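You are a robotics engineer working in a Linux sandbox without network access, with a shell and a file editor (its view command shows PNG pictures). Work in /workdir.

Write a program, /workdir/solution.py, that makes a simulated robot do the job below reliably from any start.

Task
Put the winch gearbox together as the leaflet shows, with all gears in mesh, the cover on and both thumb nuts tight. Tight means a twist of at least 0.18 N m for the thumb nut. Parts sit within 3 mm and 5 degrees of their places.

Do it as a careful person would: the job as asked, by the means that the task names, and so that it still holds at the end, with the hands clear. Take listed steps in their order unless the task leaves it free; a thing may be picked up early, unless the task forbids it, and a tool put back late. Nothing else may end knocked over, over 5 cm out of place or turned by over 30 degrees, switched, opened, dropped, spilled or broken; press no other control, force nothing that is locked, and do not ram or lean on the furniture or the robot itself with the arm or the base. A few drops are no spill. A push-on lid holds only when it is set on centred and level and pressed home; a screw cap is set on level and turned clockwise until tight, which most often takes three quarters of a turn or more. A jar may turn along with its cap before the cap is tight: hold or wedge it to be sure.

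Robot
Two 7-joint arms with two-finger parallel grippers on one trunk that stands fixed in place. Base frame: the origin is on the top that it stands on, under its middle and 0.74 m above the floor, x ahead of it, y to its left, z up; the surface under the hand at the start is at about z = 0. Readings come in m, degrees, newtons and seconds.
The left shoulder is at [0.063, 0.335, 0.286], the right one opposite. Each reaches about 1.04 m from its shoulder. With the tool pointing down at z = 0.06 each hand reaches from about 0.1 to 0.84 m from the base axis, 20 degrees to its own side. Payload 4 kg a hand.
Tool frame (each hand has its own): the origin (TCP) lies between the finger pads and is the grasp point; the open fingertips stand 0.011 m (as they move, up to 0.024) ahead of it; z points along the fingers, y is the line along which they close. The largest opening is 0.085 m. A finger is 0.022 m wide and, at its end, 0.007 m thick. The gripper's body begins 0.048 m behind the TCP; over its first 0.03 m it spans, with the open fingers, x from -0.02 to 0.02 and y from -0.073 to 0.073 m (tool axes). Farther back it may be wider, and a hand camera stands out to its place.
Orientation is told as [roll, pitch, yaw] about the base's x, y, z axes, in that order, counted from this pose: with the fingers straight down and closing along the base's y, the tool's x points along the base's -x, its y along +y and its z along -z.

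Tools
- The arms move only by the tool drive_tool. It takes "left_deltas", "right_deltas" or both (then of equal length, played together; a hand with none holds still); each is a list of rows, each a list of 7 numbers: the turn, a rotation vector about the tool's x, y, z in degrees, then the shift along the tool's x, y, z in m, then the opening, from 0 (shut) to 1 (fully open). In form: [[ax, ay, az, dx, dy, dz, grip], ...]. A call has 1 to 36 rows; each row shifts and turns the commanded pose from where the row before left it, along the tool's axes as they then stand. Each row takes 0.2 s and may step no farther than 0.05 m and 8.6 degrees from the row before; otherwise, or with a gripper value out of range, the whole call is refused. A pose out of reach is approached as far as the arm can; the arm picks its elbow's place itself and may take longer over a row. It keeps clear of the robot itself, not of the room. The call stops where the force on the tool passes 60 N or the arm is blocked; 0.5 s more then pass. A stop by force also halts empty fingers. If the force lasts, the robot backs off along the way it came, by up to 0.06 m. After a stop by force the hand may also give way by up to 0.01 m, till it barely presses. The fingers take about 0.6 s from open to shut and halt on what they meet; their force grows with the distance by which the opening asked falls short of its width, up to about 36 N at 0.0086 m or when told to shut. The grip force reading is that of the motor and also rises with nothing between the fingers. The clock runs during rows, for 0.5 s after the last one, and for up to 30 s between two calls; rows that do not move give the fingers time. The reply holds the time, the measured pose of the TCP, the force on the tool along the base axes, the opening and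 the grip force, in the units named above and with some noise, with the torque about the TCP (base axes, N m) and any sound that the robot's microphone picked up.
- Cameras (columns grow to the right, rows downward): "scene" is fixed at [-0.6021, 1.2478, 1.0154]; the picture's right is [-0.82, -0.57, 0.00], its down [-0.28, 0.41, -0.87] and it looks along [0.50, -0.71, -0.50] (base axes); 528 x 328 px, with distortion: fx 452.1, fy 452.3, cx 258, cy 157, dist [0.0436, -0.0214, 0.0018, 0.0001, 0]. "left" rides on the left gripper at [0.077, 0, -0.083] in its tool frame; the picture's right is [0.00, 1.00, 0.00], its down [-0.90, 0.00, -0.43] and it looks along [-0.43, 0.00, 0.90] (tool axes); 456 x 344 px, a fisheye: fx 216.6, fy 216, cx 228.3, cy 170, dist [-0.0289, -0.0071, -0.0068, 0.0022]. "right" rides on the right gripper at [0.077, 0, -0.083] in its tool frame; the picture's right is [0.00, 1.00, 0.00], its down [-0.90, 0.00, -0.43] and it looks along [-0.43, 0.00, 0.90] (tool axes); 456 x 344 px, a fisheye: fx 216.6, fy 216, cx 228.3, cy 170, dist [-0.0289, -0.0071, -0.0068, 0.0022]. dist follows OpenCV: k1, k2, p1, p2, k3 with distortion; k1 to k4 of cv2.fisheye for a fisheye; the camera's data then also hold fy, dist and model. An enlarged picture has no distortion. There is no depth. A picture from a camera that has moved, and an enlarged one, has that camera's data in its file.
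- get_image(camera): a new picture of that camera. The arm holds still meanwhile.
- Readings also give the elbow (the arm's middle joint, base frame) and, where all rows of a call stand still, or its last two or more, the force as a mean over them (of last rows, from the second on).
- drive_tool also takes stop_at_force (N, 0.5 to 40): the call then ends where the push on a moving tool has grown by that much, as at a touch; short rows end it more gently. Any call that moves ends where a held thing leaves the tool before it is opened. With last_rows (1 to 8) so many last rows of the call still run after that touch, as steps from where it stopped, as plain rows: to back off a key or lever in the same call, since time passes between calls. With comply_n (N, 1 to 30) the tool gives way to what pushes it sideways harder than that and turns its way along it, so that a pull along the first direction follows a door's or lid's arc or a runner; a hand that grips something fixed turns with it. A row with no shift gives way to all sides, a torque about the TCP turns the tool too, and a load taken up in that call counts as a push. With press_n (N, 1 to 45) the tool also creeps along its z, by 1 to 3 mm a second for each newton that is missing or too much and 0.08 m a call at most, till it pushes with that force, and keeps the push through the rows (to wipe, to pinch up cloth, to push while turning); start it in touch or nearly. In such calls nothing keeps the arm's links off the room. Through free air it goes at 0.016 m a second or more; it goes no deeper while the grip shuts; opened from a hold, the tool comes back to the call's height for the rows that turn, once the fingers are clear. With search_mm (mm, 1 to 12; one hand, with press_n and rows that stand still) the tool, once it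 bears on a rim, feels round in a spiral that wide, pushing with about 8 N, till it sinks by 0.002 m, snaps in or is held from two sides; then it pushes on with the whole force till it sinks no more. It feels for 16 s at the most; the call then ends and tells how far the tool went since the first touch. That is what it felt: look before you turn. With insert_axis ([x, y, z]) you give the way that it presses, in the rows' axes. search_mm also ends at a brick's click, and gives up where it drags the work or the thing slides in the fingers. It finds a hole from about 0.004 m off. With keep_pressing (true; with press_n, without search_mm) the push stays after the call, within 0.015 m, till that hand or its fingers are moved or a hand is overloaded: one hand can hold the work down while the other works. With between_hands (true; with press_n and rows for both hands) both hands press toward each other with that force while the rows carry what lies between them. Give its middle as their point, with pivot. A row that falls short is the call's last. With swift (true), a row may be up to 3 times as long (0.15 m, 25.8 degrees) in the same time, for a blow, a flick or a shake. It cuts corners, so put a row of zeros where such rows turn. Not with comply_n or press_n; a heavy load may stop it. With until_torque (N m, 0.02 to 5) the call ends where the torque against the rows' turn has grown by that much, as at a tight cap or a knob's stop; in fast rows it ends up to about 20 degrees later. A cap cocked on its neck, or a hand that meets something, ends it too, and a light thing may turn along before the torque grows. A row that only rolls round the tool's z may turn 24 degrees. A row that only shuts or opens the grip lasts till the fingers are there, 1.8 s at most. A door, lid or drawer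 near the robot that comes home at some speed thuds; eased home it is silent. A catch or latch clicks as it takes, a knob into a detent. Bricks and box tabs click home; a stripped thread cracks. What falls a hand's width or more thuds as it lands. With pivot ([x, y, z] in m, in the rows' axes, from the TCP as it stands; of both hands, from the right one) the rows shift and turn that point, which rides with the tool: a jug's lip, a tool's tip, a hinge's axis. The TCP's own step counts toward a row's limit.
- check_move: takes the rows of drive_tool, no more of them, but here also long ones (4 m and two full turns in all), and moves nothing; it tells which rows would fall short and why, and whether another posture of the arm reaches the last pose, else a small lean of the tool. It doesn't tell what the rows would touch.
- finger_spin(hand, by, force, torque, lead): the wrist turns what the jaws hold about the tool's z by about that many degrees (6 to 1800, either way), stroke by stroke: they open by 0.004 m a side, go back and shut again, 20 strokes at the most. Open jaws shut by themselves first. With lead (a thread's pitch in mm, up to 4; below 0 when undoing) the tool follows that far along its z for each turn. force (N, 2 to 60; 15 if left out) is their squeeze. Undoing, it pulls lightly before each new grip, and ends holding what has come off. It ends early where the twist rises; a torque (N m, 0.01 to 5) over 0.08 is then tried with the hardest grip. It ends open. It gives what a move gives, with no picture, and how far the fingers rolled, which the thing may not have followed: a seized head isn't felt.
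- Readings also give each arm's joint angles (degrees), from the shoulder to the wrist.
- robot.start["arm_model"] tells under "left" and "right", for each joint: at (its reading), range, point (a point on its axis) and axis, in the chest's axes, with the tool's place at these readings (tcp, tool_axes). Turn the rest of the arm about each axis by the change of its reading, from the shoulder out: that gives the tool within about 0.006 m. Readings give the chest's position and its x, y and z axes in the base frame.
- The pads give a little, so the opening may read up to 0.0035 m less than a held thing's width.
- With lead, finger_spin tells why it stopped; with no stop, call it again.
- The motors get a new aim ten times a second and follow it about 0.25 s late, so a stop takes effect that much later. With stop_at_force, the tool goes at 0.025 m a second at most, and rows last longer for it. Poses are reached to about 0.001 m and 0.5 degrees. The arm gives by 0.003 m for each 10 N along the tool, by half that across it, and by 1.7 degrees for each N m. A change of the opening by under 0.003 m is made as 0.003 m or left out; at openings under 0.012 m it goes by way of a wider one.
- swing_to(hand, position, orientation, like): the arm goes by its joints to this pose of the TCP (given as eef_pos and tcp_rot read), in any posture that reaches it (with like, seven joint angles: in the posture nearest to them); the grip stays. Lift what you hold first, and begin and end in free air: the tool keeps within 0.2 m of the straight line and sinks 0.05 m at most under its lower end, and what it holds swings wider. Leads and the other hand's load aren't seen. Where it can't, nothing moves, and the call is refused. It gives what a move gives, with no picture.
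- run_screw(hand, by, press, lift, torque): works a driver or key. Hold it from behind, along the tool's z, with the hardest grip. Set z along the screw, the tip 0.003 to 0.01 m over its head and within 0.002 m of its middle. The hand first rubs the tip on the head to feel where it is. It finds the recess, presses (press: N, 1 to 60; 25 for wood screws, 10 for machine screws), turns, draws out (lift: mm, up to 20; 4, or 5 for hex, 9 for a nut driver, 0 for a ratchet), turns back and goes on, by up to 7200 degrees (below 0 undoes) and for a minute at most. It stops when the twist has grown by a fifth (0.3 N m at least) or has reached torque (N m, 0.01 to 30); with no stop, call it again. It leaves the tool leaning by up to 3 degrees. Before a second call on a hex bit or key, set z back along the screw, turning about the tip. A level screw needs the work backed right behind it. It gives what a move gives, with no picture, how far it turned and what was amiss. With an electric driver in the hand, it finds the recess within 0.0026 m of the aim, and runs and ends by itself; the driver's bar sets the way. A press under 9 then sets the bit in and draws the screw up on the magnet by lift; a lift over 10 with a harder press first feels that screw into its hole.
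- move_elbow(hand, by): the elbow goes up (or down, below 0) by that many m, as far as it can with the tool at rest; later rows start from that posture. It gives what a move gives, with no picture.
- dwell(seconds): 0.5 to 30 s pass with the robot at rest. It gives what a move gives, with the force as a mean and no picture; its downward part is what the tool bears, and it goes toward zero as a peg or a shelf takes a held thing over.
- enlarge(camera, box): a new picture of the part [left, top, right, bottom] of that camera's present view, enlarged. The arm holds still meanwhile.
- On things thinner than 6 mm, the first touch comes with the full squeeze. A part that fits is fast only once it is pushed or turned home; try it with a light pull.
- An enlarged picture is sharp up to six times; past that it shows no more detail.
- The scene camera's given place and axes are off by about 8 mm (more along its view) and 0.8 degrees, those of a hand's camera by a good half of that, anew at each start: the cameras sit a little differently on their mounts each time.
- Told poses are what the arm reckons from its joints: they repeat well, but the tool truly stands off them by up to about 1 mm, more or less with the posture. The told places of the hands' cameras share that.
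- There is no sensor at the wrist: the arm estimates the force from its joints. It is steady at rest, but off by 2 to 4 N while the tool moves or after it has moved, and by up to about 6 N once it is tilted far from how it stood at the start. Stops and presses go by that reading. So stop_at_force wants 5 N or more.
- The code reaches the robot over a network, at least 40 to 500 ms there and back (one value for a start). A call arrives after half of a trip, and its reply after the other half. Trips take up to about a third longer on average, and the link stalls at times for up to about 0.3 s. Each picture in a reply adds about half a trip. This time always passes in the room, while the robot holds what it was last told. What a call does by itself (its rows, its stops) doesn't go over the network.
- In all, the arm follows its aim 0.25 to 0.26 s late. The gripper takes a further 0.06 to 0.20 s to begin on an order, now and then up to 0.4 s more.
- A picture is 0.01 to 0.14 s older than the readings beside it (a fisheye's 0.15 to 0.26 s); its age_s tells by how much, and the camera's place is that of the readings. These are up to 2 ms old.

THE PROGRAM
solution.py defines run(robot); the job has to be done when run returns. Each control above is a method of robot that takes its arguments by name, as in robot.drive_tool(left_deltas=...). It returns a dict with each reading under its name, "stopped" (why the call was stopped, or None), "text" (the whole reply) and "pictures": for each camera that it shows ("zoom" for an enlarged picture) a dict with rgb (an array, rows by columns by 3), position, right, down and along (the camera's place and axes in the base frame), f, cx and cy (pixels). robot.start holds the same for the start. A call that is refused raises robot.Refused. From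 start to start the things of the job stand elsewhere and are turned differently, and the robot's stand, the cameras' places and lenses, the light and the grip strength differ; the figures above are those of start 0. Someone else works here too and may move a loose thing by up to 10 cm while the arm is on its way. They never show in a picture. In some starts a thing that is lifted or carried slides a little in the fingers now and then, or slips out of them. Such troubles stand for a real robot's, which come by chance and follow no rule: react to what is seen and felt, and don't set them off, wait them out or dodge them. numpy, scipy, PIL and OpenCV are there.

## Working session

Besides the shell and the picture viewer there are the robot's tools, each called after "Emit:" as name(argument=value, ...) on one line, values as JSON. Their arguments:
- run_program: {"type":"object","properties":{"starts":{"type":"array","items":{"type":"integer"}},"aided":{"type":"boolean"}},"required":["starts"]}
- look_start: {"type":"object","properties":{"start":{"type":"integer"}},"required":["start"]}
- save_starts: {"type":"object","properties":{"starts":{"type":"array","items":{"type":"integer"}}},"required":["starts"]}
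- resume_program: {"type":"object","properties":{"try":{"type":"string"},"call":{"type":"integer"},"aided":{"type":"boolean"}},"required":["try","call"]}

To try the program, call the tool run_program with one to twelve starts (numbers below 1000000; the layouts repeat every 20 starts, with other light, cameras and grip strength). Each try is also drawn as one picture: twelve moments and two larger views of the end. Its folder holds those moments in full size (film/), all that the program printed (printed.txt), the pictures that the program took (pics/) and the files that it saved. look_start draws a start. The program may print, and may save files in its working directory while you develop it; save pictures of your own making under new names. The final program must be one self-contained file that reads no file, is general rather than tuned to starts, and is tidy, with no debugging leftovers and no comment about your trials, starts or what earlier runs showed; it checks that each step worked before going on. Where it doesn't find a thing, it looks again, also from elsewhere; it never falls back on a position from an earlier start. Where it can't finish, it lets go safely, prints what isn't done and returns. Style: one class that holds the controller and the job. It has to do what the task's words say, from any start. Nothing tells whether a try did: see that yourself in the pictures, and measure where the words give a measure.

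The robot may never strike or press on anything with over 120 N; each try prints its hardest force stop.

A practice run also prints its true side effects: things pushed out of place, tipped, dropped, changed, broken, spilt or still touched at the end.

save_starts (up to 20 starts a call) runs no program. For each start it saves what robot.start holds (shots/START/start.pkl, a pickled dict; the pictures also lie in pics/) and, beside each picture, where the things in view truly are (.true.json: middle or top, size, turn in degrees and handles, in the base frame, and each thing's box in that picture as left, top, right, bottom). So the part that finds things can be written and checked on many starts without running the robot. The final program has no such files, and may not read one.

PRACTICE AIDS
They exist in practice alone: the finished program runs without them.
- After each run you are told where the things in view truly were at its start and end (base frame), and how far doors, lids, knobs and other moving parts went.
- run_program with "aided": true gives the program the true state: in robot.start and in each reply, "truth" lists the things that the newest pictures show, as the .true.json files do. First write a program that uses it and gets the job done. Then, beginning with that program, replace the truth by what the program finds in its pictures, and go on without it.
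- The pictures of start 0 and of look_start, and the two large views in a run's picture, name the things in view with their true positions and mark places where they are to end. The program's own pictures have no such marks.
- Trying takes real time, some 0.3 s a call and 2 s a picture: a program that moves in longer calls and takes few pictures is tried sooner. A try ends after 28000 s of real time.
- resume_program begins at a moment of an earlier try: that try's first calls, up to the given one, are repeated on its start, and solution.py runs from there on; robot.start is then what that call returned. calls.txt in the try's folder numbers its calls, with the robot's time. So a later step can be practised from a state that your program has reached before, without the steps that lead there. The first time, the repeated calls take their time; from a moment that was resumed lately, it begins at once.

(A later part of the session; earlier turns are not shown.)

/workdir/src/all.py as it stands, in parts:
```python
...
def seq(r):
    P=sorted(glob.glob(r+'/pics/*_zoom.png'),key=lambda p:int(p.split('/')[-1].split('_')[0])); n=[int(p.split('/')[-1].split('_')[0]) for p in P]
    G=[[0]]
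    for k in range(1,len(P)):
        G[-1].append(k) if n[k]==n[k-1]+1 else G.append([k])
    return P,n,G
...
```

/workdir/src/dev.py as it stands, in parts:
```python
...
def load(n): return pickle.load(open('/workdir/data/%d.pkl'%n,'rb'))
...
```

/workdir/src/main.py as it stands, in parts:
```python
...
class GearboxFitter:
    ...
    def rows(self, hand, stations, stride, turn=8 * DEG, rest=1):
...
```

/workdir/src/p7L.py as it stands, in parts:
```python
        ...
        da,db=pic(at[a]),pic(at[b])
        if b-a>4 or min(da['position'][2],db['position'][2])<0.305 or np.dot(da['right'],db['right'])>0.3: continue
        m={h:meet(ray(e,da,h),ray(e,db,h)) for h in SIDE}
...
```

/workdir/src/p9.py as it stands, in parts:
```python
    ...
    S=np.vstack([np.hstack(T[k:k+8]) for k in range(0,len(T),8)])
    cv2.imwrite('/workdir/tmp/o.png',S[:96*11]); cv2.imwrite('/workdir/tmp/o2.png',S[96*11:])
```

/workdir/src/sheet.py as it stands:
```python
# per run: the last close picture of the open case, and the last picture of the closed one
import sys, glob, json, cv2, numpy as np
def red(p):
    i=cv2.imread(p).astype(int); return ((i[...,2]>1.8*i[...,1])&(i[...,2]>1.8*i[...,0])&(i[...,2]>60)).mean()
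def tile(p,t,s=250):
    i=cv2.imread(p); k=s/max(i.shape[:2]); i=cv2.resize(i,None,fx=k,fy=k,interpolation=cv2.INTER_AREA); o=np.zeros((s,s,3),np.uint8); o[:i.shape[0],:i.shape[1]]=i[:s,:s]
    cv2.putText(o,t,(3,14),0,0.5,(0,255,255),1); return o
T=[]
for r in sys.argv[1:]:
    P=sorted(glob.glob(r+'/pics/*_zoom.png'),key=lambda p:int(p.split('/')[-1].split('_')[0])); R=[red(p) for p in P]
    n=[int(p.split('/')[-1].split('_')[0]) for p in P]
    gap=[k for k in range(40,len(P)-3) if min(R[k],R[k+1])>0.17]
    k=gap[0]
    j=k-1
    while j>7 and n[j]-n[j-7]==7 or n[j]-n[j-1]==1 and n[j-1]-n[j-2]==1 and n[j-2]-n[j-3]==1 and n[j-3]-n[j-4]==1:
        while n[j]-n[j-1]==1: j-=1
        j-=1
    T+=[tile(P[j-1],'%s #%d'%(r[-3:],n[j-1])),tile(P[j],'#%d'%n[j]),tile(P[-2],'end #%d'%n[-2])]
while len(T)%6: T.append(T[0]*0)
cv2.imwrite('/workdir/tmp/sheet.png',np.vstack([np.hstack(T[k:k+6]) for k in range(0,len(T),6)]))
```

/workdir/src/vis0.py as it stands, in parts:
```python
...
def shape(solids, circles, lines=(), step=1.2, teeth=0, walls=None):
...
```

Emit:
run_program(starts=[319,300,301,302,303,304,305,306,307,308,309,310], aided=false)

```text
start 319: the program ran to its end; ended at 790 s after 376 calls; force stops 0; side effects: none; picture: runs/030_start319/film.png
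truly, at the start (base frame, m): ring gear middle [0.357, 0.05, 0.02], turned -76.0 degrees; sun gear middle [0.178, -0.029, 0.026], turned 163.0 degrees; planet gear middle [0.403, 0.23, 0.022], turned 104.0 degrees; planet gear middle [0.304, 0.206, 0.026], turned 84.0 degrees; planet gear middle [0.184, 0.167, 0.026], turned -47.0 degrees; gear cover middle [0.29, -0.404, 0.029], turned 5.0 degrees; thumb nut middle [0.154, -0.298, 0.008], turned 81.0 degrees; thumb nut middle [0.186, -0.237, 0.02], turned -40.0 degrees; winch leaflet middle [0.573, -0.173, 0.133], turned -87.0 degrees; winch gear case middle [0.342, -0.15, 0.051], turned -90.0 degrees; winch board middle [0.312, -0.15, 0.006], turned -90.0 degrees; ignition coil box middle [0.302, 0.325, 0.028], turned -84.0 degrees; brake cylinder middle [0.202, 0.32, 0.023], turned -102.0 degrees; disc sander plug middle [0.8, -0.008, 0.2], turned 180.0 degrees
truly, at the end (base frame, m): ring gear middle [0.342, -0.151, 0.048], turned -100.0 degrees; sun gear middle [0.341, -0.15, 0.054], turned 170.0 degrees; planet gear middle [0.325, -0.179, 0.054], turned 33.0 degrees; planet gear middle [0.376, -0.15, 0.054], turned 79.0 degrees; planet gear middle [0.325, -0.121, 0.054], turned 175.0 degrees; gear cover middle [0.342, -0.151, 0.074], turned 90.0 degrees; thumb nut middle [0.341, -0.227, 0.083], turned 63.0 degrees; thumb nut middle [0.341, -0.073, 0.083], turned -85.0 degrees; red tape gun middle [0.315, -0.625, 0.029], turned 0.0 degrees; ignition coil box middle [0.302, 0.325, 0.028], turned -84.0 degrees; brake cylinder middle [0.202, 0.32, 0.023], turned -102.0 degrees

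start 300: the program ran to its end; ended at 992 s after 565 calls; force stops 0; side effects: none; picture: runs/030_start300/film.png
truly, at the start (base frame, m): ring gear middle [0.387, 0.142, 0.02], turned -95.0 degrees; sun gear middle [0.184, -0.072, 0.026], turned 75.0 degrees; planet gear middle [0.383, 0.308, 0.026], turned 56.0 degrees; planet gear middle [0.307, 0.315, 0.026], turned -145.0 degrees; planet gear middle [0.223, 0.206, 0.026], turned -38.0 degrees; gear cover middle [0.352, -0.285, 0.029], turned -72.0 degrees; thumb nut middle [0.152, -0.276, 0.008], turned -47.0 degrees; thumb nut middle [0.168, 0.002, 0.012], turned 90.0 degrees; winch gear case middle [0.342, -0.05, 0.051], turned -90.0 degrees; winch leaflet middle [0.575, -0.106, 0.133], turned -88.0 degrees; winch board middle [0.312, -0.05, 0.006], turned -90.0 degrees; ignition coil box middle [0.302, 0.425, 0.028], turned -84.0 degrees; brake cylinder middle [0.202, 0.42, 0.023], turned -102.0 degrees; disc sander plug middle [0.8, 0.092, 0.2], turned 180.0 degrees
truly, at the end (base frame, m): ring gear middle [0.341, -0.05, 0.048], turned -121.0 degrees; sun gear middle [0.342, -0.05, 0.054], turned 31.0 degrees; planet gear middle [0.325, -0.02, 0.054], turned 49.0 degrees; planet gear middle [0.375, -0.05, 0.054], turned 144.0 degrees; planet gear middle [0.325, -0.079, 0.054], turned 117.0 degrees; gear cover middle [0.342, -0.05, 0.074], turned -90.0 degrees; thumb nut middle [0.342, 0.027, 0.083], turned -38.0 degrees; thumb nut middle [0.342, -0.127, 0.083], turned -55.0 degrees; red tape gun middle [0.315, -0.525, 0.029], turned 0.0 degrees; ignition coil box middle [0.302, 0.425, 0.028], turned -84.0 degrees; brake cylinder middle [0.202, 0.42, 0.023], turned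 -102.0 degrees

start 301: the program ran to its end; ended at 958 s after 459 calls; force stops 0; side effects: none; picture: runs/030_start301/film.png
truly, at the start (base frame, m): ring gear middle [0.357, 0.1, 0.02], turned -76.0 degrees; sun gear middle [0.183, -0.007, 0.026], turned 172.0 degrees; planet gear middle [0.393, 0.243, 0.026], turned -179.0 degrees; planet gear middle [0.251, 0.25, 0.026], turned -31.0 degrees; planet gear middle [0.201, 0.176, 0.026], turned 95.0 degrees; gear cover middle [0.365, -0.41, 0.029], turned -175.0 degrees; thumb nut middle [0.163, -0.15, 0.008], turned -63.0 degrees; thumb nut middle [0.181, -0.223, 0.02], turned 168.0 degrees; ignition coil box middle [0.302, 0.375, 0.028], turned -84.0 degrees; winch gear case middle [0.342, -0.1, 0.051], turned -90.0 degrees; winch leaflet middle [0.572, -0.077, 0.133], turned -89.0 degrees; winch board middle [0.312, -0.1, 0.006], turned -90.0 degrees; brake cylinder middle [0.202, 0.37, 0.023], turned -102.0 degrees; disc sander plug middle [0.8, 0.042, 0.2], turned 180.0 degrees; disc sander cord middle [0.847, 0.074, 0.148]
truly, at the end (base frame, m): ring gear middle [0.341, -0.101, 0.048], turned -123.0 degrees; sun gear middle [0.341, -0.101, 0.054], turned 133.0 degrees; planet gear middle [0.375, -0.1, 0.054], turned 158.0 degrees; planet gear middle [0.324, -0.071, 0.054], turned -34.0 degrees; planet gear middle [0.324, -0.13, 0.054], turned -154.0 degrees; gear cover middle [0.341, -0.101, 0.074], turned -90.0 degrees; thumb nut middle [0.341, -0.177, 0.083], turned -1.0 degrees; thumb nut middle [0.341, -0.023, 0.083], turned -77.0 degrees; red tape gun middle [0.315, -0.575, 0.029], turned 0.0 degrees; ignition coil box middle [0.302, 0.375, 0.028], turned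 -84.0 degrees; brake cylinder middle [0.202, 0.37, 0.023], turned -102.0 degrees

start 302: the program ran to its end; ended at 810 s after 397 calls; force stops 0; side effects: none; picture: runs/030_start302/film.png
truly, at the start (base frame, m): ring gear middle [0.357, 0.15, 0.02], turned -76.0 degrees; sun gear middle [0.163, -0.063, 0.02], turned 147.0 degrees; planet gear middle [0.314, 0.303, 0.026], turned 171.0 degrees; planet gear middle [0.242, 0.304, 0.026], turned -162.0 degrees; planet gear middle [0.167, 0.138, 0.022], turned 39.0 degrees; gear cover middle [0.335, -0.342, 0.029], turned -94.0 degrees; thumb nut middle [0.183, -0.387, 0.02], turned 104.0 degrees; thumb nut middle [0.221, -0.145, 0.02], turned -131.0 degrees; winch leaflet middle [0.569, -0.132, 0.133], turned -89.0 degrees; winch gear case middle [0.342, -0.05, 0.051], turned -90.0 degrees; winch board middle [0.312, -0.05, 0.006], turned -90.0 degrees; ignition coil box middle [0.302, 0.425, 0.028], turned -84.0 degrees; disc sander plug middle [0.8, 0.092, 0.2], turned 180.0 degrees; brake cylinder middle [0.202, 0.42, 0.023], turned -102.0 degrees
truly, at the end (base frame, m): ring gear middle [0.342, -0.051, 0.048], turned -102.0 degrees; sun gear middle [0.342, -0.05, 0.054], turned 178.0 degrees; planet gear middle [0.376, -0.05, 0.054], turned 145.0 degrees; planet gear middle [0.325, -0.02, 0.054], turned 144.0 degrees; planet gear middle [0.325, -0.08, 0.054], turned -44.0 degrees; gear cover middle [0.342, -0.05, 0.074], turned -90.0 degrees; thumb nut middle [0.342, -0.127, 0.083], turned 129.0 degrees; thumb nut middle [0.342, 0.027, 0.083], turned -152.0 degrees; red tape gun middle [0.315, -0.525, 0.029], turned 0.0 degrees; ignition coil box middle [0.302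, 0.425, 0.028], turned -84.0 degrees; brake cylinder middle [0.202, 0.42, 0.023], turned -102.0 degrees

start 303: the program ran to its end; ended at 785 s after 396 calls; force stops 0; side effects: none; picture: runs/030_start303/film.png
truly, at the start (base frame, m): ring gear middle [0.357, 0.15, 0.02], turned -76.0 degrees; sun gear middle [0.164, 0.02, 0.02], turned 59.0 degrees; planet gear middle [0.445, 0.287, 0.026], turned 135.0 degrees; planet gear middle [0.31, 0.286, 0.026], turned -42.0 degrees; planet gear middle [0.197, 0.119, 0.026], turned 102.0 degrees; gear cover middle [0.352, -0.285, 0.029], turned -72.0 degrees; thumb nut middle [0.187, -0.351, 0.02], turned -98.0 degrees; thumb nut middle [0.139, -0.255, 0.008], turned 98.0 degrees; winch leaflet middle [0.566, -0.048, 0.133], turned -89.0 degrees; winch gear case middle [0.342, -0.05, 0.051], turned -90.0 degrees; winch board middle [0.312, -0.05, 0.006], turned -90.0 degrees; ignition coil box middle [0.302, 0.425, 0.028], turned -84.0 degrees; disc sander cord middle [0.847, 0.124, 0.148]; disc sander switch middle [0.925, 0.366, 0.161], turned to -0.0 degrees (shut 0.0, open 50.0); brake cylinder middle [0.202, 0.42, 0.023], turned -102.0 degrees
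truly, at the end (base frame, m): ring gear middle [0.341, -0.05, 0.048], turned -102.0 degrees; sun gear middle [0.342, -0.05, 0.054], turned -35.0 degrees; planet gear middle [0.325, -0.021, 0.054], turned -117.0 degrees; planet gear middle [0.376, -0.05, 0.054], turned -20.0 degrees; planet gear middle [0.325, -0.079, 0.054], turned 77.0 degrees; gear cover middle [0.342, -0.05, 0.074], turned -90.0 degrees; thumb nut middle [0.342, -0.127, 0.083], turned -66.0 degrees; thumb nut middle [0.342, 0.027, 0.083], turned 43.0 degrees; red tape gun middle [0.315, -0.525, 0.029], turned 0.0 degrees; ignition coil box middle [0.302, 0.425, 0.028], turned -84.0 degrees; brake cylinder middle [0.202, 0.42, 0.023], turned -102.0 degrees
truly, parts that move: disc sander switch turns from 0 (shut) to 50 (open) degrees: -0 at the start, -0 to -0 on the way, -0 at the end

start 304: the program ran to its end; ended at 912 s after 455 calls; force stops 0; side effects: none; picture: runs/030_start304/film.png
truly, at the start (base frame, m): ring gear middle [0.357, 0.05, 0.02], turned -76.0 degrees; sun gear middle [0.197, -0.266, 0.026], turned 88.0 degrees; planet gear middle [0.437, 0.183, 0.026], turned 119.0 degrees; planet gear middle [0.365, 0.205, 0.026], turned 84.0 degrees; planet gear middle [0.165, 0.153, 0.021], turned 71.0 degrees; gear cover middle [0.334, -0.404, 0.029], turned -77.0 degrees; thumb nut middle [0.222, -0.21, 0.02], turned 12.0 degrees; thumb nut middle [0.132, -0.42, 0.008], turned 162.0 degrees; winch leaflet middle [0.576, -0.202, 0.133], turned -88.0 degrees; winch gear case middle [0.342, -0.15, 0.051], turned -90.0 degrees; winch board middle [0.312, -0.15, 0.006], turned -90.0 degrees; ignition coil box middle [0.302, 0.325, 0.028],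 turned -84.0 degrees; disc sander plug middle [0.8, -0.008, 0.2], turned 180.0 degrees; disc sander cord middle [0.847, 0.024, 0.148]; brake cylinder middle [0.202, 0.32, 0.023], turned -102.0 degrees; disc sander switch middle [0.925, 0.266, 0.161], turned to -0.0 degrees (shut 0.0, open 50.0)
truly, at the end (base frame, m): ring gear middle [0.343, -0.151, 0.048], turned -100.0 degrees; planet gear middle [0.325, -0.121, 0.054], turned 76.0 degrees; planet gear middle [0.377, -0.151, 0.054], turned 7.0 degrees; planet gear middle [0.326, -0.18, 0.054], turned -89.0 degrees; gear cover middle [0.343, -0.15, 0.074], turned -90.0 degrees; thumb nut middle [0.342, -0.228, 0.083], turned -4.0 degrees; thumb nut middle [0.342, -0.074, 0.083], turned -115.0 degrees; red tape gun middle [0.315, -0.625, 0.029], turned 0.0 degrees; ignition coil box middle [0.302, 0.325, 0.028], turned -84.0 degrees; brake cylinder middle [0.202, 0.32, 0.023], turned -102.0 degrees
truly, parts that move: disc sander switch turns from 0 (shut) to 50 (open) degrees: -0 at the start, -0 to -0 on the way, -0 at the end

start 305: the program ran to its end; ended at 796 s after 440 calls; force stops 0; side effects: none; picture: runs/030_start305/film.png
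truly, at the start (base frame, m): ring gear middle [0.368, 0.158, 0.02], turned -40.0 degrees; sun gear middle [0.134, -0.182, 0.014], turned 178.0 degrees; planet gear middle [0.413, 0.319, 0.026], turned -150.0 degrees; planet gear middle [0.311, 0.313, 0.026], turned -6.0 degrees; planet gear middle [0.203, -0.009, 0.026], turned -55.0 degrees; gear cover middle [0.342, -0.277, 0.029], turned -31.0 degrees; thumb nut middle [0.133, -0.244, 0.008], turned -63.0 degrees; thumb nut middle [0.178, -0.325, 0.02], turned -140.0 degrees; winch leaflet middle [0.574, -0.043, 0.133], turned -90.0 degrees; winch gear case middle [0.342, -0.05, 0.051], turned -90.0 degrees; winch board middle [0.312, -0.05, 0.006], turned -90.0 degrees; ignition coil box middle [0.302, 0.425, 0.028], turned -84.0 degrees; disc sander plug middle [0.8, 0.092, 0.2], turned 180.0 degrees; brake cylinder middle [0.202, 0.42, 0.023], turned -102.0 degrees
truly, at the end (base frame, m): ring gear middle [0.342, -0.051, 0.048], turned -58.0 degrees; sun gear middle [0.342, -0.05, 0.054], turned -159.0 degrees; planet gear middle [0.325, -0.079, 0.054], turned 81.0 degrees; planet gear middle [0.376, -0.05, 0.054], turned -67.0 degrees; planet gear middle [0.325, -0.021, 0.054], turned -66.0 degrees; gear cover middle [0.343, -0.05, 0.074], turned 90.0 degrees; thumb nut middle [0.342, -0.127, 0.083], turned -121.0 degrees; thumb nut middle [0.342, 0.027, 0.083], turned -108.0 degrees; red tape gun middle [0.315, -0.525, 0.029], turned 0.0 degrees; ignition coil box middle [0.302, 0.425, 0.028], turned -84.0 degrees; brake cylinder middle [0.202, 0.42, 0.023], turned -102.0 degrees

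start 306: the program ran to its end; ended at 794 s after 426 calls; force stops 0; side effects: none; picture: runs/030_start306/film.png
truly, at the start (base frame, m): ring gear middle [0.357, 0.2, 0.02], turned -76.0 degrees; sun gear middle [0.191, 0.231, 0.026], turned -21.0 degrees; planet gear middle [0.291, 0.384, 0.021], turned -97.0 degrees; planet gear middle [0.369, 0.337, 0.026], turned -131.0 degrees; planet gear middle [0.221, 0.076, 0.026], turned -2.0 degrees; gear cover middle [0.35, -0.293, 0.029], turned -3.0 degrees; thumb nut middle [0.128, -0.172, 0.008], turned 163.0 degrees; thumb nut middle [0.192, -0.023, 0.02], turned -109.0 degrees; winch gear case middle [0.342, 0.0, 0.051], turned -90.0 degrees; winch board middle [0.312, 0.0, 0.006], turned -90.0 degrees; winch leaflet middle [0.576, 0.033, 0.133], turned -93.0 degrees; ignition coil box middle [0.302, 0.475, 0.028], turned -84.0 degrees; brake cylinder middle [0.202, 0.47, 0.023], turned -102.0 degrees
truly, at the end (base frame, m): ring gear middle [0.343, 0.0, 0.048], turned -103.0 degrees; sun gear middle [0.343, 0.0, 0.054], turned -88.0 degrees; planet gear middle [0.326, -0.029, 0.054], turned -97.0 degrees; planet gear middle [0.325, 0.03, 0.054], turned -170.0 degrees; planet gear middle [0.377, 0.0, 0.054], turned 23.0 degrees; gear cover middle [0.343, 0.0, 0.074], turned 90.0 degrees; thumb nut middle [0.342, -0.077, 0.083], turned -154.0 degrees; thumb nut middle [0.342, 0.077, 0.083], turned -107.0 degrees; red tape gun middle [0.315, -0.475, 0.029], turned 0.0 degrees; ignition coil box middle [0.302, 0.475, 0.028], turned -84.0 degrees; brake cylinder middle [0.202, 0.47, 0.023], turned -102.0 degrees

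start 307: the program ran to its end; ended at 674 s after 360 calls; force stops 0; side effects: none; picture: runs/030_start307/film.png
truly, at the start (base frame, m): ring gear middle [0.357, 0.1, 0.02], turned -76.0 degrees; sun gear middle [0.196, 0.018, 0.026], turned 38.0 degrees; planet gear middle [0.427, 0.234, 0.026], turned -31.0 degrees; planet gear middle [0.348, 0.269, 0.026], turned -71.0 degrees; planet gear middle [0.21, 0.209, 0.026], turned -13.0 degrees; gear cover middle [0.334, -0.341, 0.029], turned -95.0 degrees; thumb nut middle [0.154, -0.349, 0.008], turned 43.0 degrees; thumb nut middle [0.205, -0.189, 0.02], turned 90.0 degrees; winch leaflet middle [0.562, -0.089, 0.133], turned -91.0 degrees; winch gear case middle [0.342, -0.1, 0.051], turned -90.0 degrees; winch board middle [0.312, -0.1, 0.006], turned -90.0 degrees; ignition coil box middle [0.302, 0.375, 0.028], turned -84.0 degrees; brake cylinder middle [0.202, 0.37, 0.023], turned -102.0 degrees
truly, at the end (base frame, m): ring gear middle [0.342, -0.101, 0.048], turned -124.0 degrees; sun gear middle [0.342, -0.1, 0.054], turned 13.0 degrees; planet gear middle [0.325, -0.071, 0.054], turned 84.0 degrees; planet gear middle [0.375, -0.101, 0.054], turned -132.0 degrees; planet gear middle [0.325, -0.13, 0.054], turned 63.0 degrees; gear cover middle [0.342, -0.1, 0.074], turned -90.0 degrees; thumb nut middle [0.342, -0.024, 0.083], turned 79.0 degrees; thumb nut middle [0.342, -0.178, 0.083], turned 84.0 degrees; red tape gun middle [0.315, -0.575, 0.029], turned 0.0 degrees; ignition coil box middle [0.302, 0.375, 0.028], turned -84.0 degrees; brake cylinder middle [0.202, 0.37, 0.023], turned -102.0 degrees

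start 308: the program ran to its end; ended at 809 s after 407 calls; force stops 0; side effects: none; picture: runs/030_start308/film.png
truly, at the start (base frame, m): ring gear middle [0.357, 0.15, 0.02], turned -76.0 degrees; sun gear middle [0.214, -0.146, 0.026], turned -43.0 degrees; planet gear middle [0.265, 0.294, 0.026], turned 100.0 degrees; planet gear middle [0.402, 0.33, 0.022], turned -99.0 degrees; planet gear middle [0.188, 0.123, 0.026], turned -3.0 degrees; gear cover middle [0.356, -0.356, 0.029], turned -177.0 degrees; thumb nut middle [0.148, -0.259, 0.008], turned 167.0 degrees; thumb nut middle [0.194, -0.353, 0.02], turned 101.0 degrees; winch leaflet middle [0.576, -0.042, 0.133], turned -87.0 degrees; winch gear case middle [0.342, -0.05, 0.051], turned -90.0 degrees; winch board middle [0.312, -0.05, 0.006], turned -90.0 degrees; ignition coil box middle [0.302, 0.425, 0.028], turned -84.0 degrees; disc sander plug middle [0.8, 0.092, 0.2], turned 180.0 degrees; brake cylinder middle [0.202, 0.42, 0.023], turned -102.0 degrees; disc sander cord middle [0.847, 0.124, 0.148]
truly, at the end (base frame, m): ring gear middle [0.341, -0.05, 0.048], turned -102.0 degrees; sun gear middle [0.342, -0.05, 0.054], turned -62.0 degrees; planet gear middle [0.325, -0.021, 0.054], turned 72.0 degrees; planet gear middle [0.325, -0.079, 0.054], turned 145.0 degrees; planet gear middle [0.376, -0.051, 0.054], turned -93.0 degrees; gear cover middle [0.342, -0.05, 0.074], turned -90.0 degrees; thumb nut middle [0.341, -0.127, 0.083], turned 165.0 degrees; thumb nut middle [0.342, 0.027, 0.083], turned 129.0 degrees; red tape gun middle [0.315, -0.525, 0.029], turned 0.0 degrees; ignition coil box middle [0.302, 0.425, 0.028], turned -84.0 degrees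; brake cylinder middle [0.202, 0.42, 0.023], turned -102.0 degrees

start 309: the program ran to its end; ended at 831 s after 431 calls; force stops 0; side effects: none; picture: runs/030_start309/film.png
truly, at the start (base frame, m): ring gear middle [0.336, 0.043, 0.02], turned 90.0 degrees; sun gear middle [0.222, -0.113, 0.026], turned -90.0 degrees; planet gear middle [0.458, 0.187, 0.022], turned -49.0 degrees; planet gear middle [0.328, 0.153, 0.026], turned 155.0 degrees; planet gear middle [0.159, 0.112, 0.02], turned 114.0 degrees; gear cover middle [0.245, -0.434, 0.029], turned 2.0 degrees; thumb nut middle [0.129, -0.23, 0.008], turned -103.0 degrees; thumb nut middle [0.153, -0.275, 0.008], turned -109.0 degrees; winch leaflet middle [0.576, -0.197, 0.133], turned -87.0 degrees; winch gear case middle [0.342, -0.15, 0.051], turned -90.0 degrees; winch board middle [0.312, -0.15, 0.006], turned -90.0 degrees; ignition coil box middle [0.302, 0.325, 0.028], turned -84.0 degrees; disc sander plug middle [0.8, -0.008, 0.2], turned 180.0 degrees; brake cylinder middle [0.202, 0.32, 0.023], turned -102.0 degrees; cordless polisher middle [0.9, -0.251, 0.294], turned -180.0 degrees; battery pack middle [0.9, -0.25, 0.172], turned -180.0 degrees
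truly, at the end (base frame, m): ring gear middle [0.343, -0.149, 0.048], turned 65.0 degrees; sun gear middle [0.343, -0.149, 0.054], turned -45.0 degrees; planet gear middle [0.326, -0.179, 0.054], turned -82.0 degrees; planet gear middle [0.377, -0.149, 0.054], turned 85.0 degrees; planet gear middle [0.326, -0.12, 0.054], turned 36.0 degrees; gear cover middle [0.343, -0.15, 0.074], turned 90.0 degrees; thumb nut middle [0.343, -0.073, 0.083], turned -175.0 degrees; thumb nut middle [0.343, -0.227, 0.083], turned -131.0 degrees; red tape gun middle [0.315, -0.625, 0.029], turned 0.0 degrees; ignition coil box middle [0.302, 0.325, 0.028], turned -84.0 degrees; brake cylinder middle [0.202, 0.32, 0.023], turned -102.0 degrees

start 310: the program ran to its end; ended at 1185 s after 575 calls; force stops 0; side effects: none; picture: runs/030_start310/film.png
truly, at the start (base frame, m): ring gear middle [0.357, 0.05, 0.02], turned -76.0 degrees; sun gear middle [0.151, -0.268, 0.014], turned -54.0 degrees; planet gear middle [0.399, 0.2, 0.026], turned -13.0 degrees; planet gear middle [0.264, 0.2, 0.026], turned 111.0 degrees; planet gear middle [0.182, 0.097, 0.026], turned -33.0 degrees; gear cover middle [0.352, -0.385, 0.029], turned -72.0 degrees; thumb nut middle [0.167, 0.016, 0.012], turned -79.0 degrees; thumb nut middle [0.216, -0.435, 0.02], turned 178.0 degrees; winch leaflet middle [0.579, -0.156, 0.133], turned -89.0 degrees; winch gear case middle [0.342, -0.15, 0.051], turned -90.0 degrees; ignition coil box middle [0.302, 0.325, 0.028], turned -84.0 degrees; winch board middle [0.312, -0.15, 0.006], turned -90.0 degrees; brake cylinder middle [0.202, 0.32, 0.023], turned -102.0 degrees; disc sander plug middle [0.8, -0.008, 0.2], turned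 180.0 degrees; disc sander cord middle [0.847, 0.024, 0.148]
truly, at the end (base frame, m): ring gear middle [0.342, -0.15, 0.048], turned -100.0 degrees; planet gear middle [0.376, -0.15, 0.054], turned -17.0 degrees; planet gear middle [0.325, -0.121, 0.054], turned 152.0 degrees; planet gear middle [0.325, -0.179, 0.054], turned -63.0 degrees; gear cover middle [0.343, -0.149, 0.074], turned -90.0 degrees; thumb nut middle [0.342, -0.227, 0.083], turned 172.0 degrees; thumb nut middle [0.342, -0.073, 0.083], turned -133.0 degrees; red tape gun middle [0.315, -0.625, 0.029], turned 0.0 degrees; ignition coil box middle [0.302, 0.325, 0.028], turned -84.0 degrees; brake cylinder middle [0.202, 0.32, 0.023], turned -102.0 degrees
```

```bash
cd /workdir; for r in runs/030_*; do echo "$r: $(cat $r/printed.txt)"; done; python3 src/sheet.py runs/030_*; cd src; python3 - <<'E'
import glob
from all import seq
for r in sorted(glob.glob('../runs/030_*')):
    P,n,G=seq(r); print(r[-3:],len(P),'surveys at',[n[g[0]] for g in G if len(g)>=8])
E
```

```text
runs/030_start300: 
runs/030_start301: 
runs/030_start302: 
runs/030_start303: 
runs/030_start304: 
runs/030_start305: 
runs/030_start306: 
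runs/030_start307: 
runs/030_start308: 
runs/030_start309: 
runs/030_start310: 
runs/030_start319: 
300 251 surveys at [10, 21, 177, 187, 250, 260, 383, 394, 494, 508]
301 197 surveys at [132, 143, 287, 298, 333, 343]
302 140 surveys at [11]
303 140 surveys at [11, 22]
304 174 surveys at [23, 298, 309]
305 173 surveys at [10, 21, 70, 81, 239, 250]
306 183 surveys at [11, 23, 259]
307 130 surveys at [11, 22]
308 154 surveys at [10, 126, 137]
309 173 surveys at [10, 21, 66, 77, 129, 140]
310 236 surveys at [23, 99, 110, 194, 453, 463]
319 135 surveys at [23]
```

View /workdir/tmp/sheet.png

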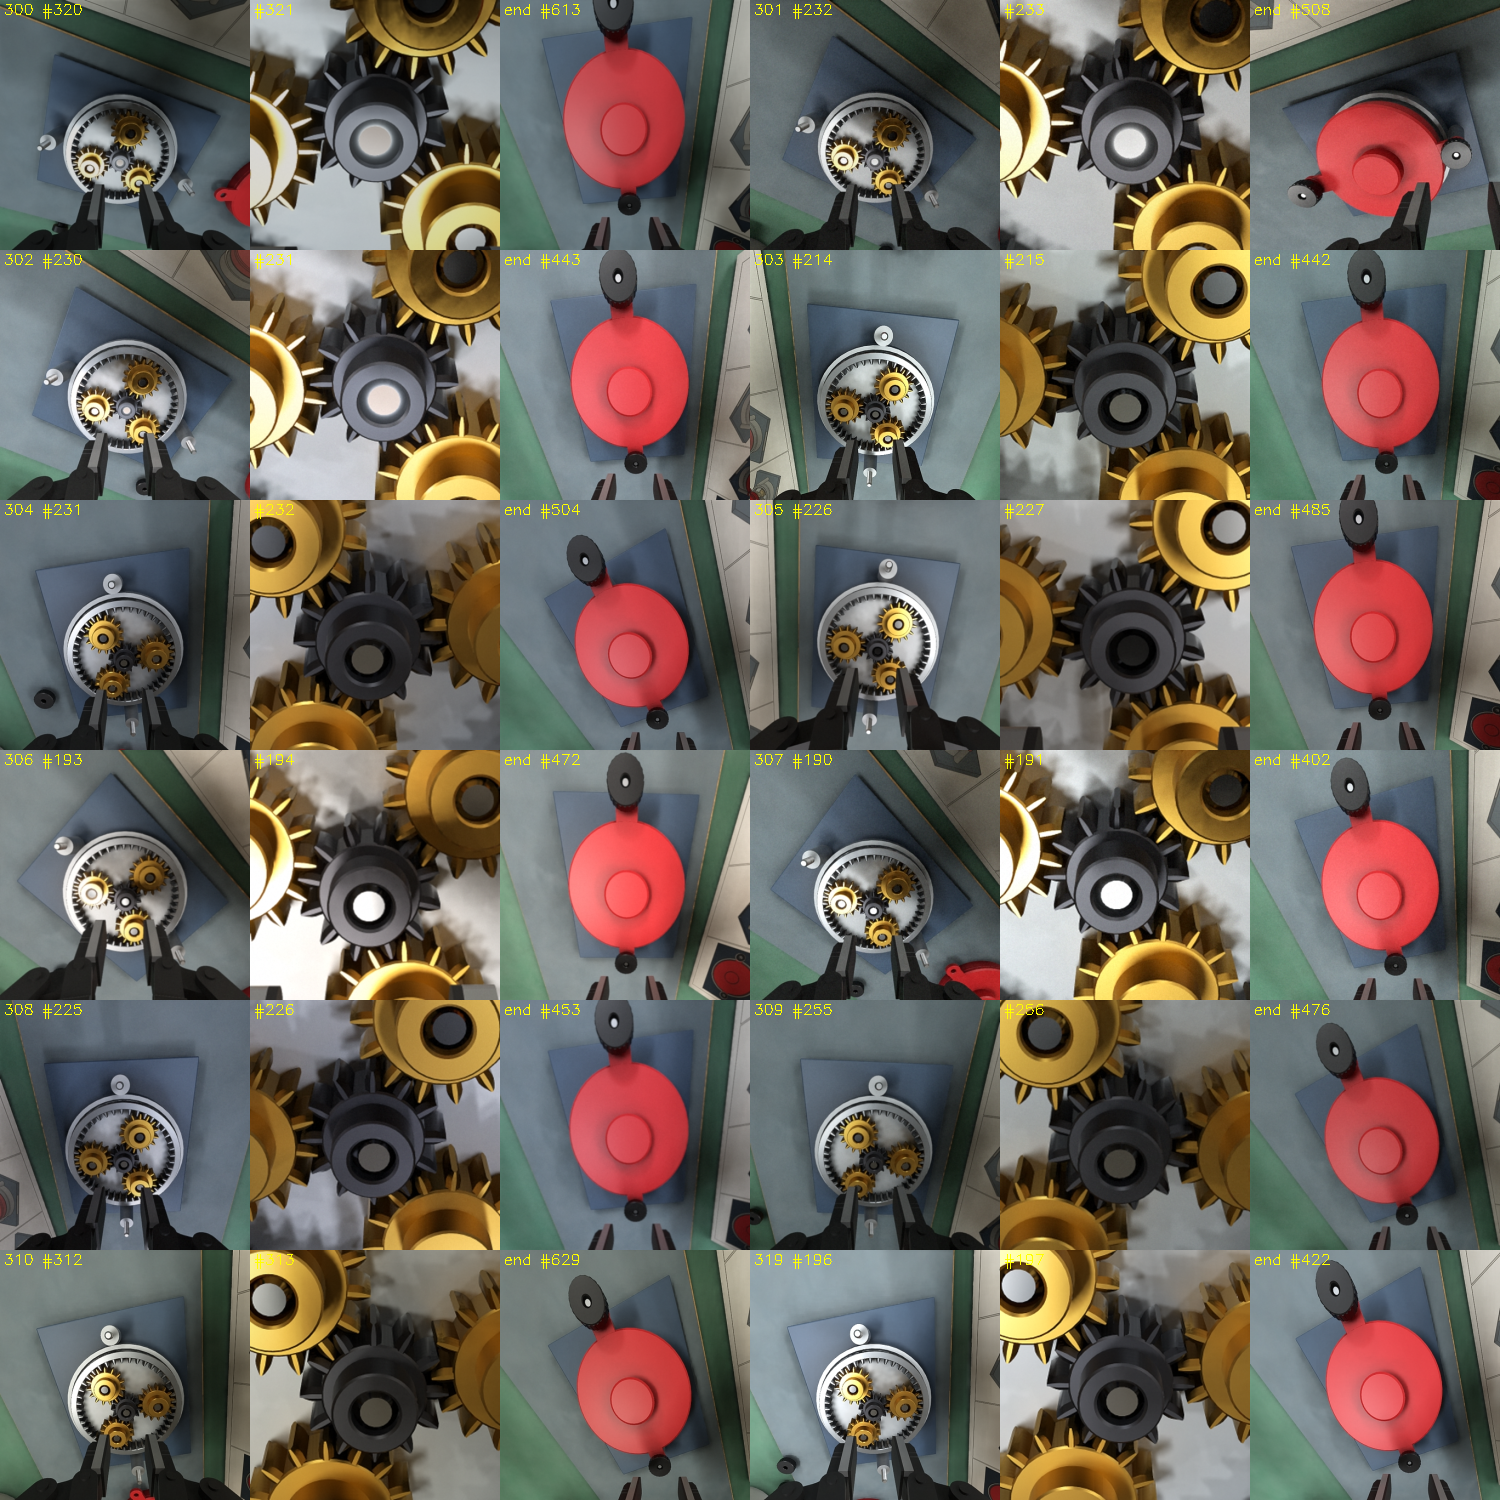

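```bash
cd /workdir/src && cat > why.py <<'E'
import sys,glob,cv2,numpy as np
from all import seq
s=125; rows=[]
for r in sorted(glob.glob(sys.argv[1])):
    P,n,G=seq(r); k=0; tiles=set()
    # survey tiles: taken from high up
    import json
    high=[json.load(open(p[:-4]+'.json'))['position'][2]>0.5 for p in P]
    for i in range(25,len(P)):
        if high[i] and not high[i-1]:
            j=i
            while j<len(P) and high[j]: j+=1
            T=[]
            for m in list(range(i-4,i))+list(range(j,min(j+2,len(P)))):
                im=cv2.imread(P[m]); f=s/max(im.shape[:2]); im=cv2.resize(im,None,fx=f,fy=f,interpolation=cv2.INTER_AREA); o=np.zeros((s,s,3),np.uint8); o[:im.shape[0],:im.shape[1]]=im[:s,:s]
                cv2.putText(o,'%s #%d%s'%(r[-3:],n[m],' after' if m>=j else ''),(3,12),0,0.4,(0,255,255),1); T.append(o)
            while len(T)<6: T.append(T[0]*0)
            rows.append(np.pad(np.hstack(T),((0,3),(0,12),(0,0)),constant_values=255))
if len(rows)%2: rows.append(rows[0]*0)
print(len(rows)); cv2.imwrite('/workdir/tmp/o.png',np.vstack([np.hstack(rows[k:k+2]) for k in range(0,len(rows),2)]))
E
python3 why.py '../runs/030_*'
```

```text
18
```

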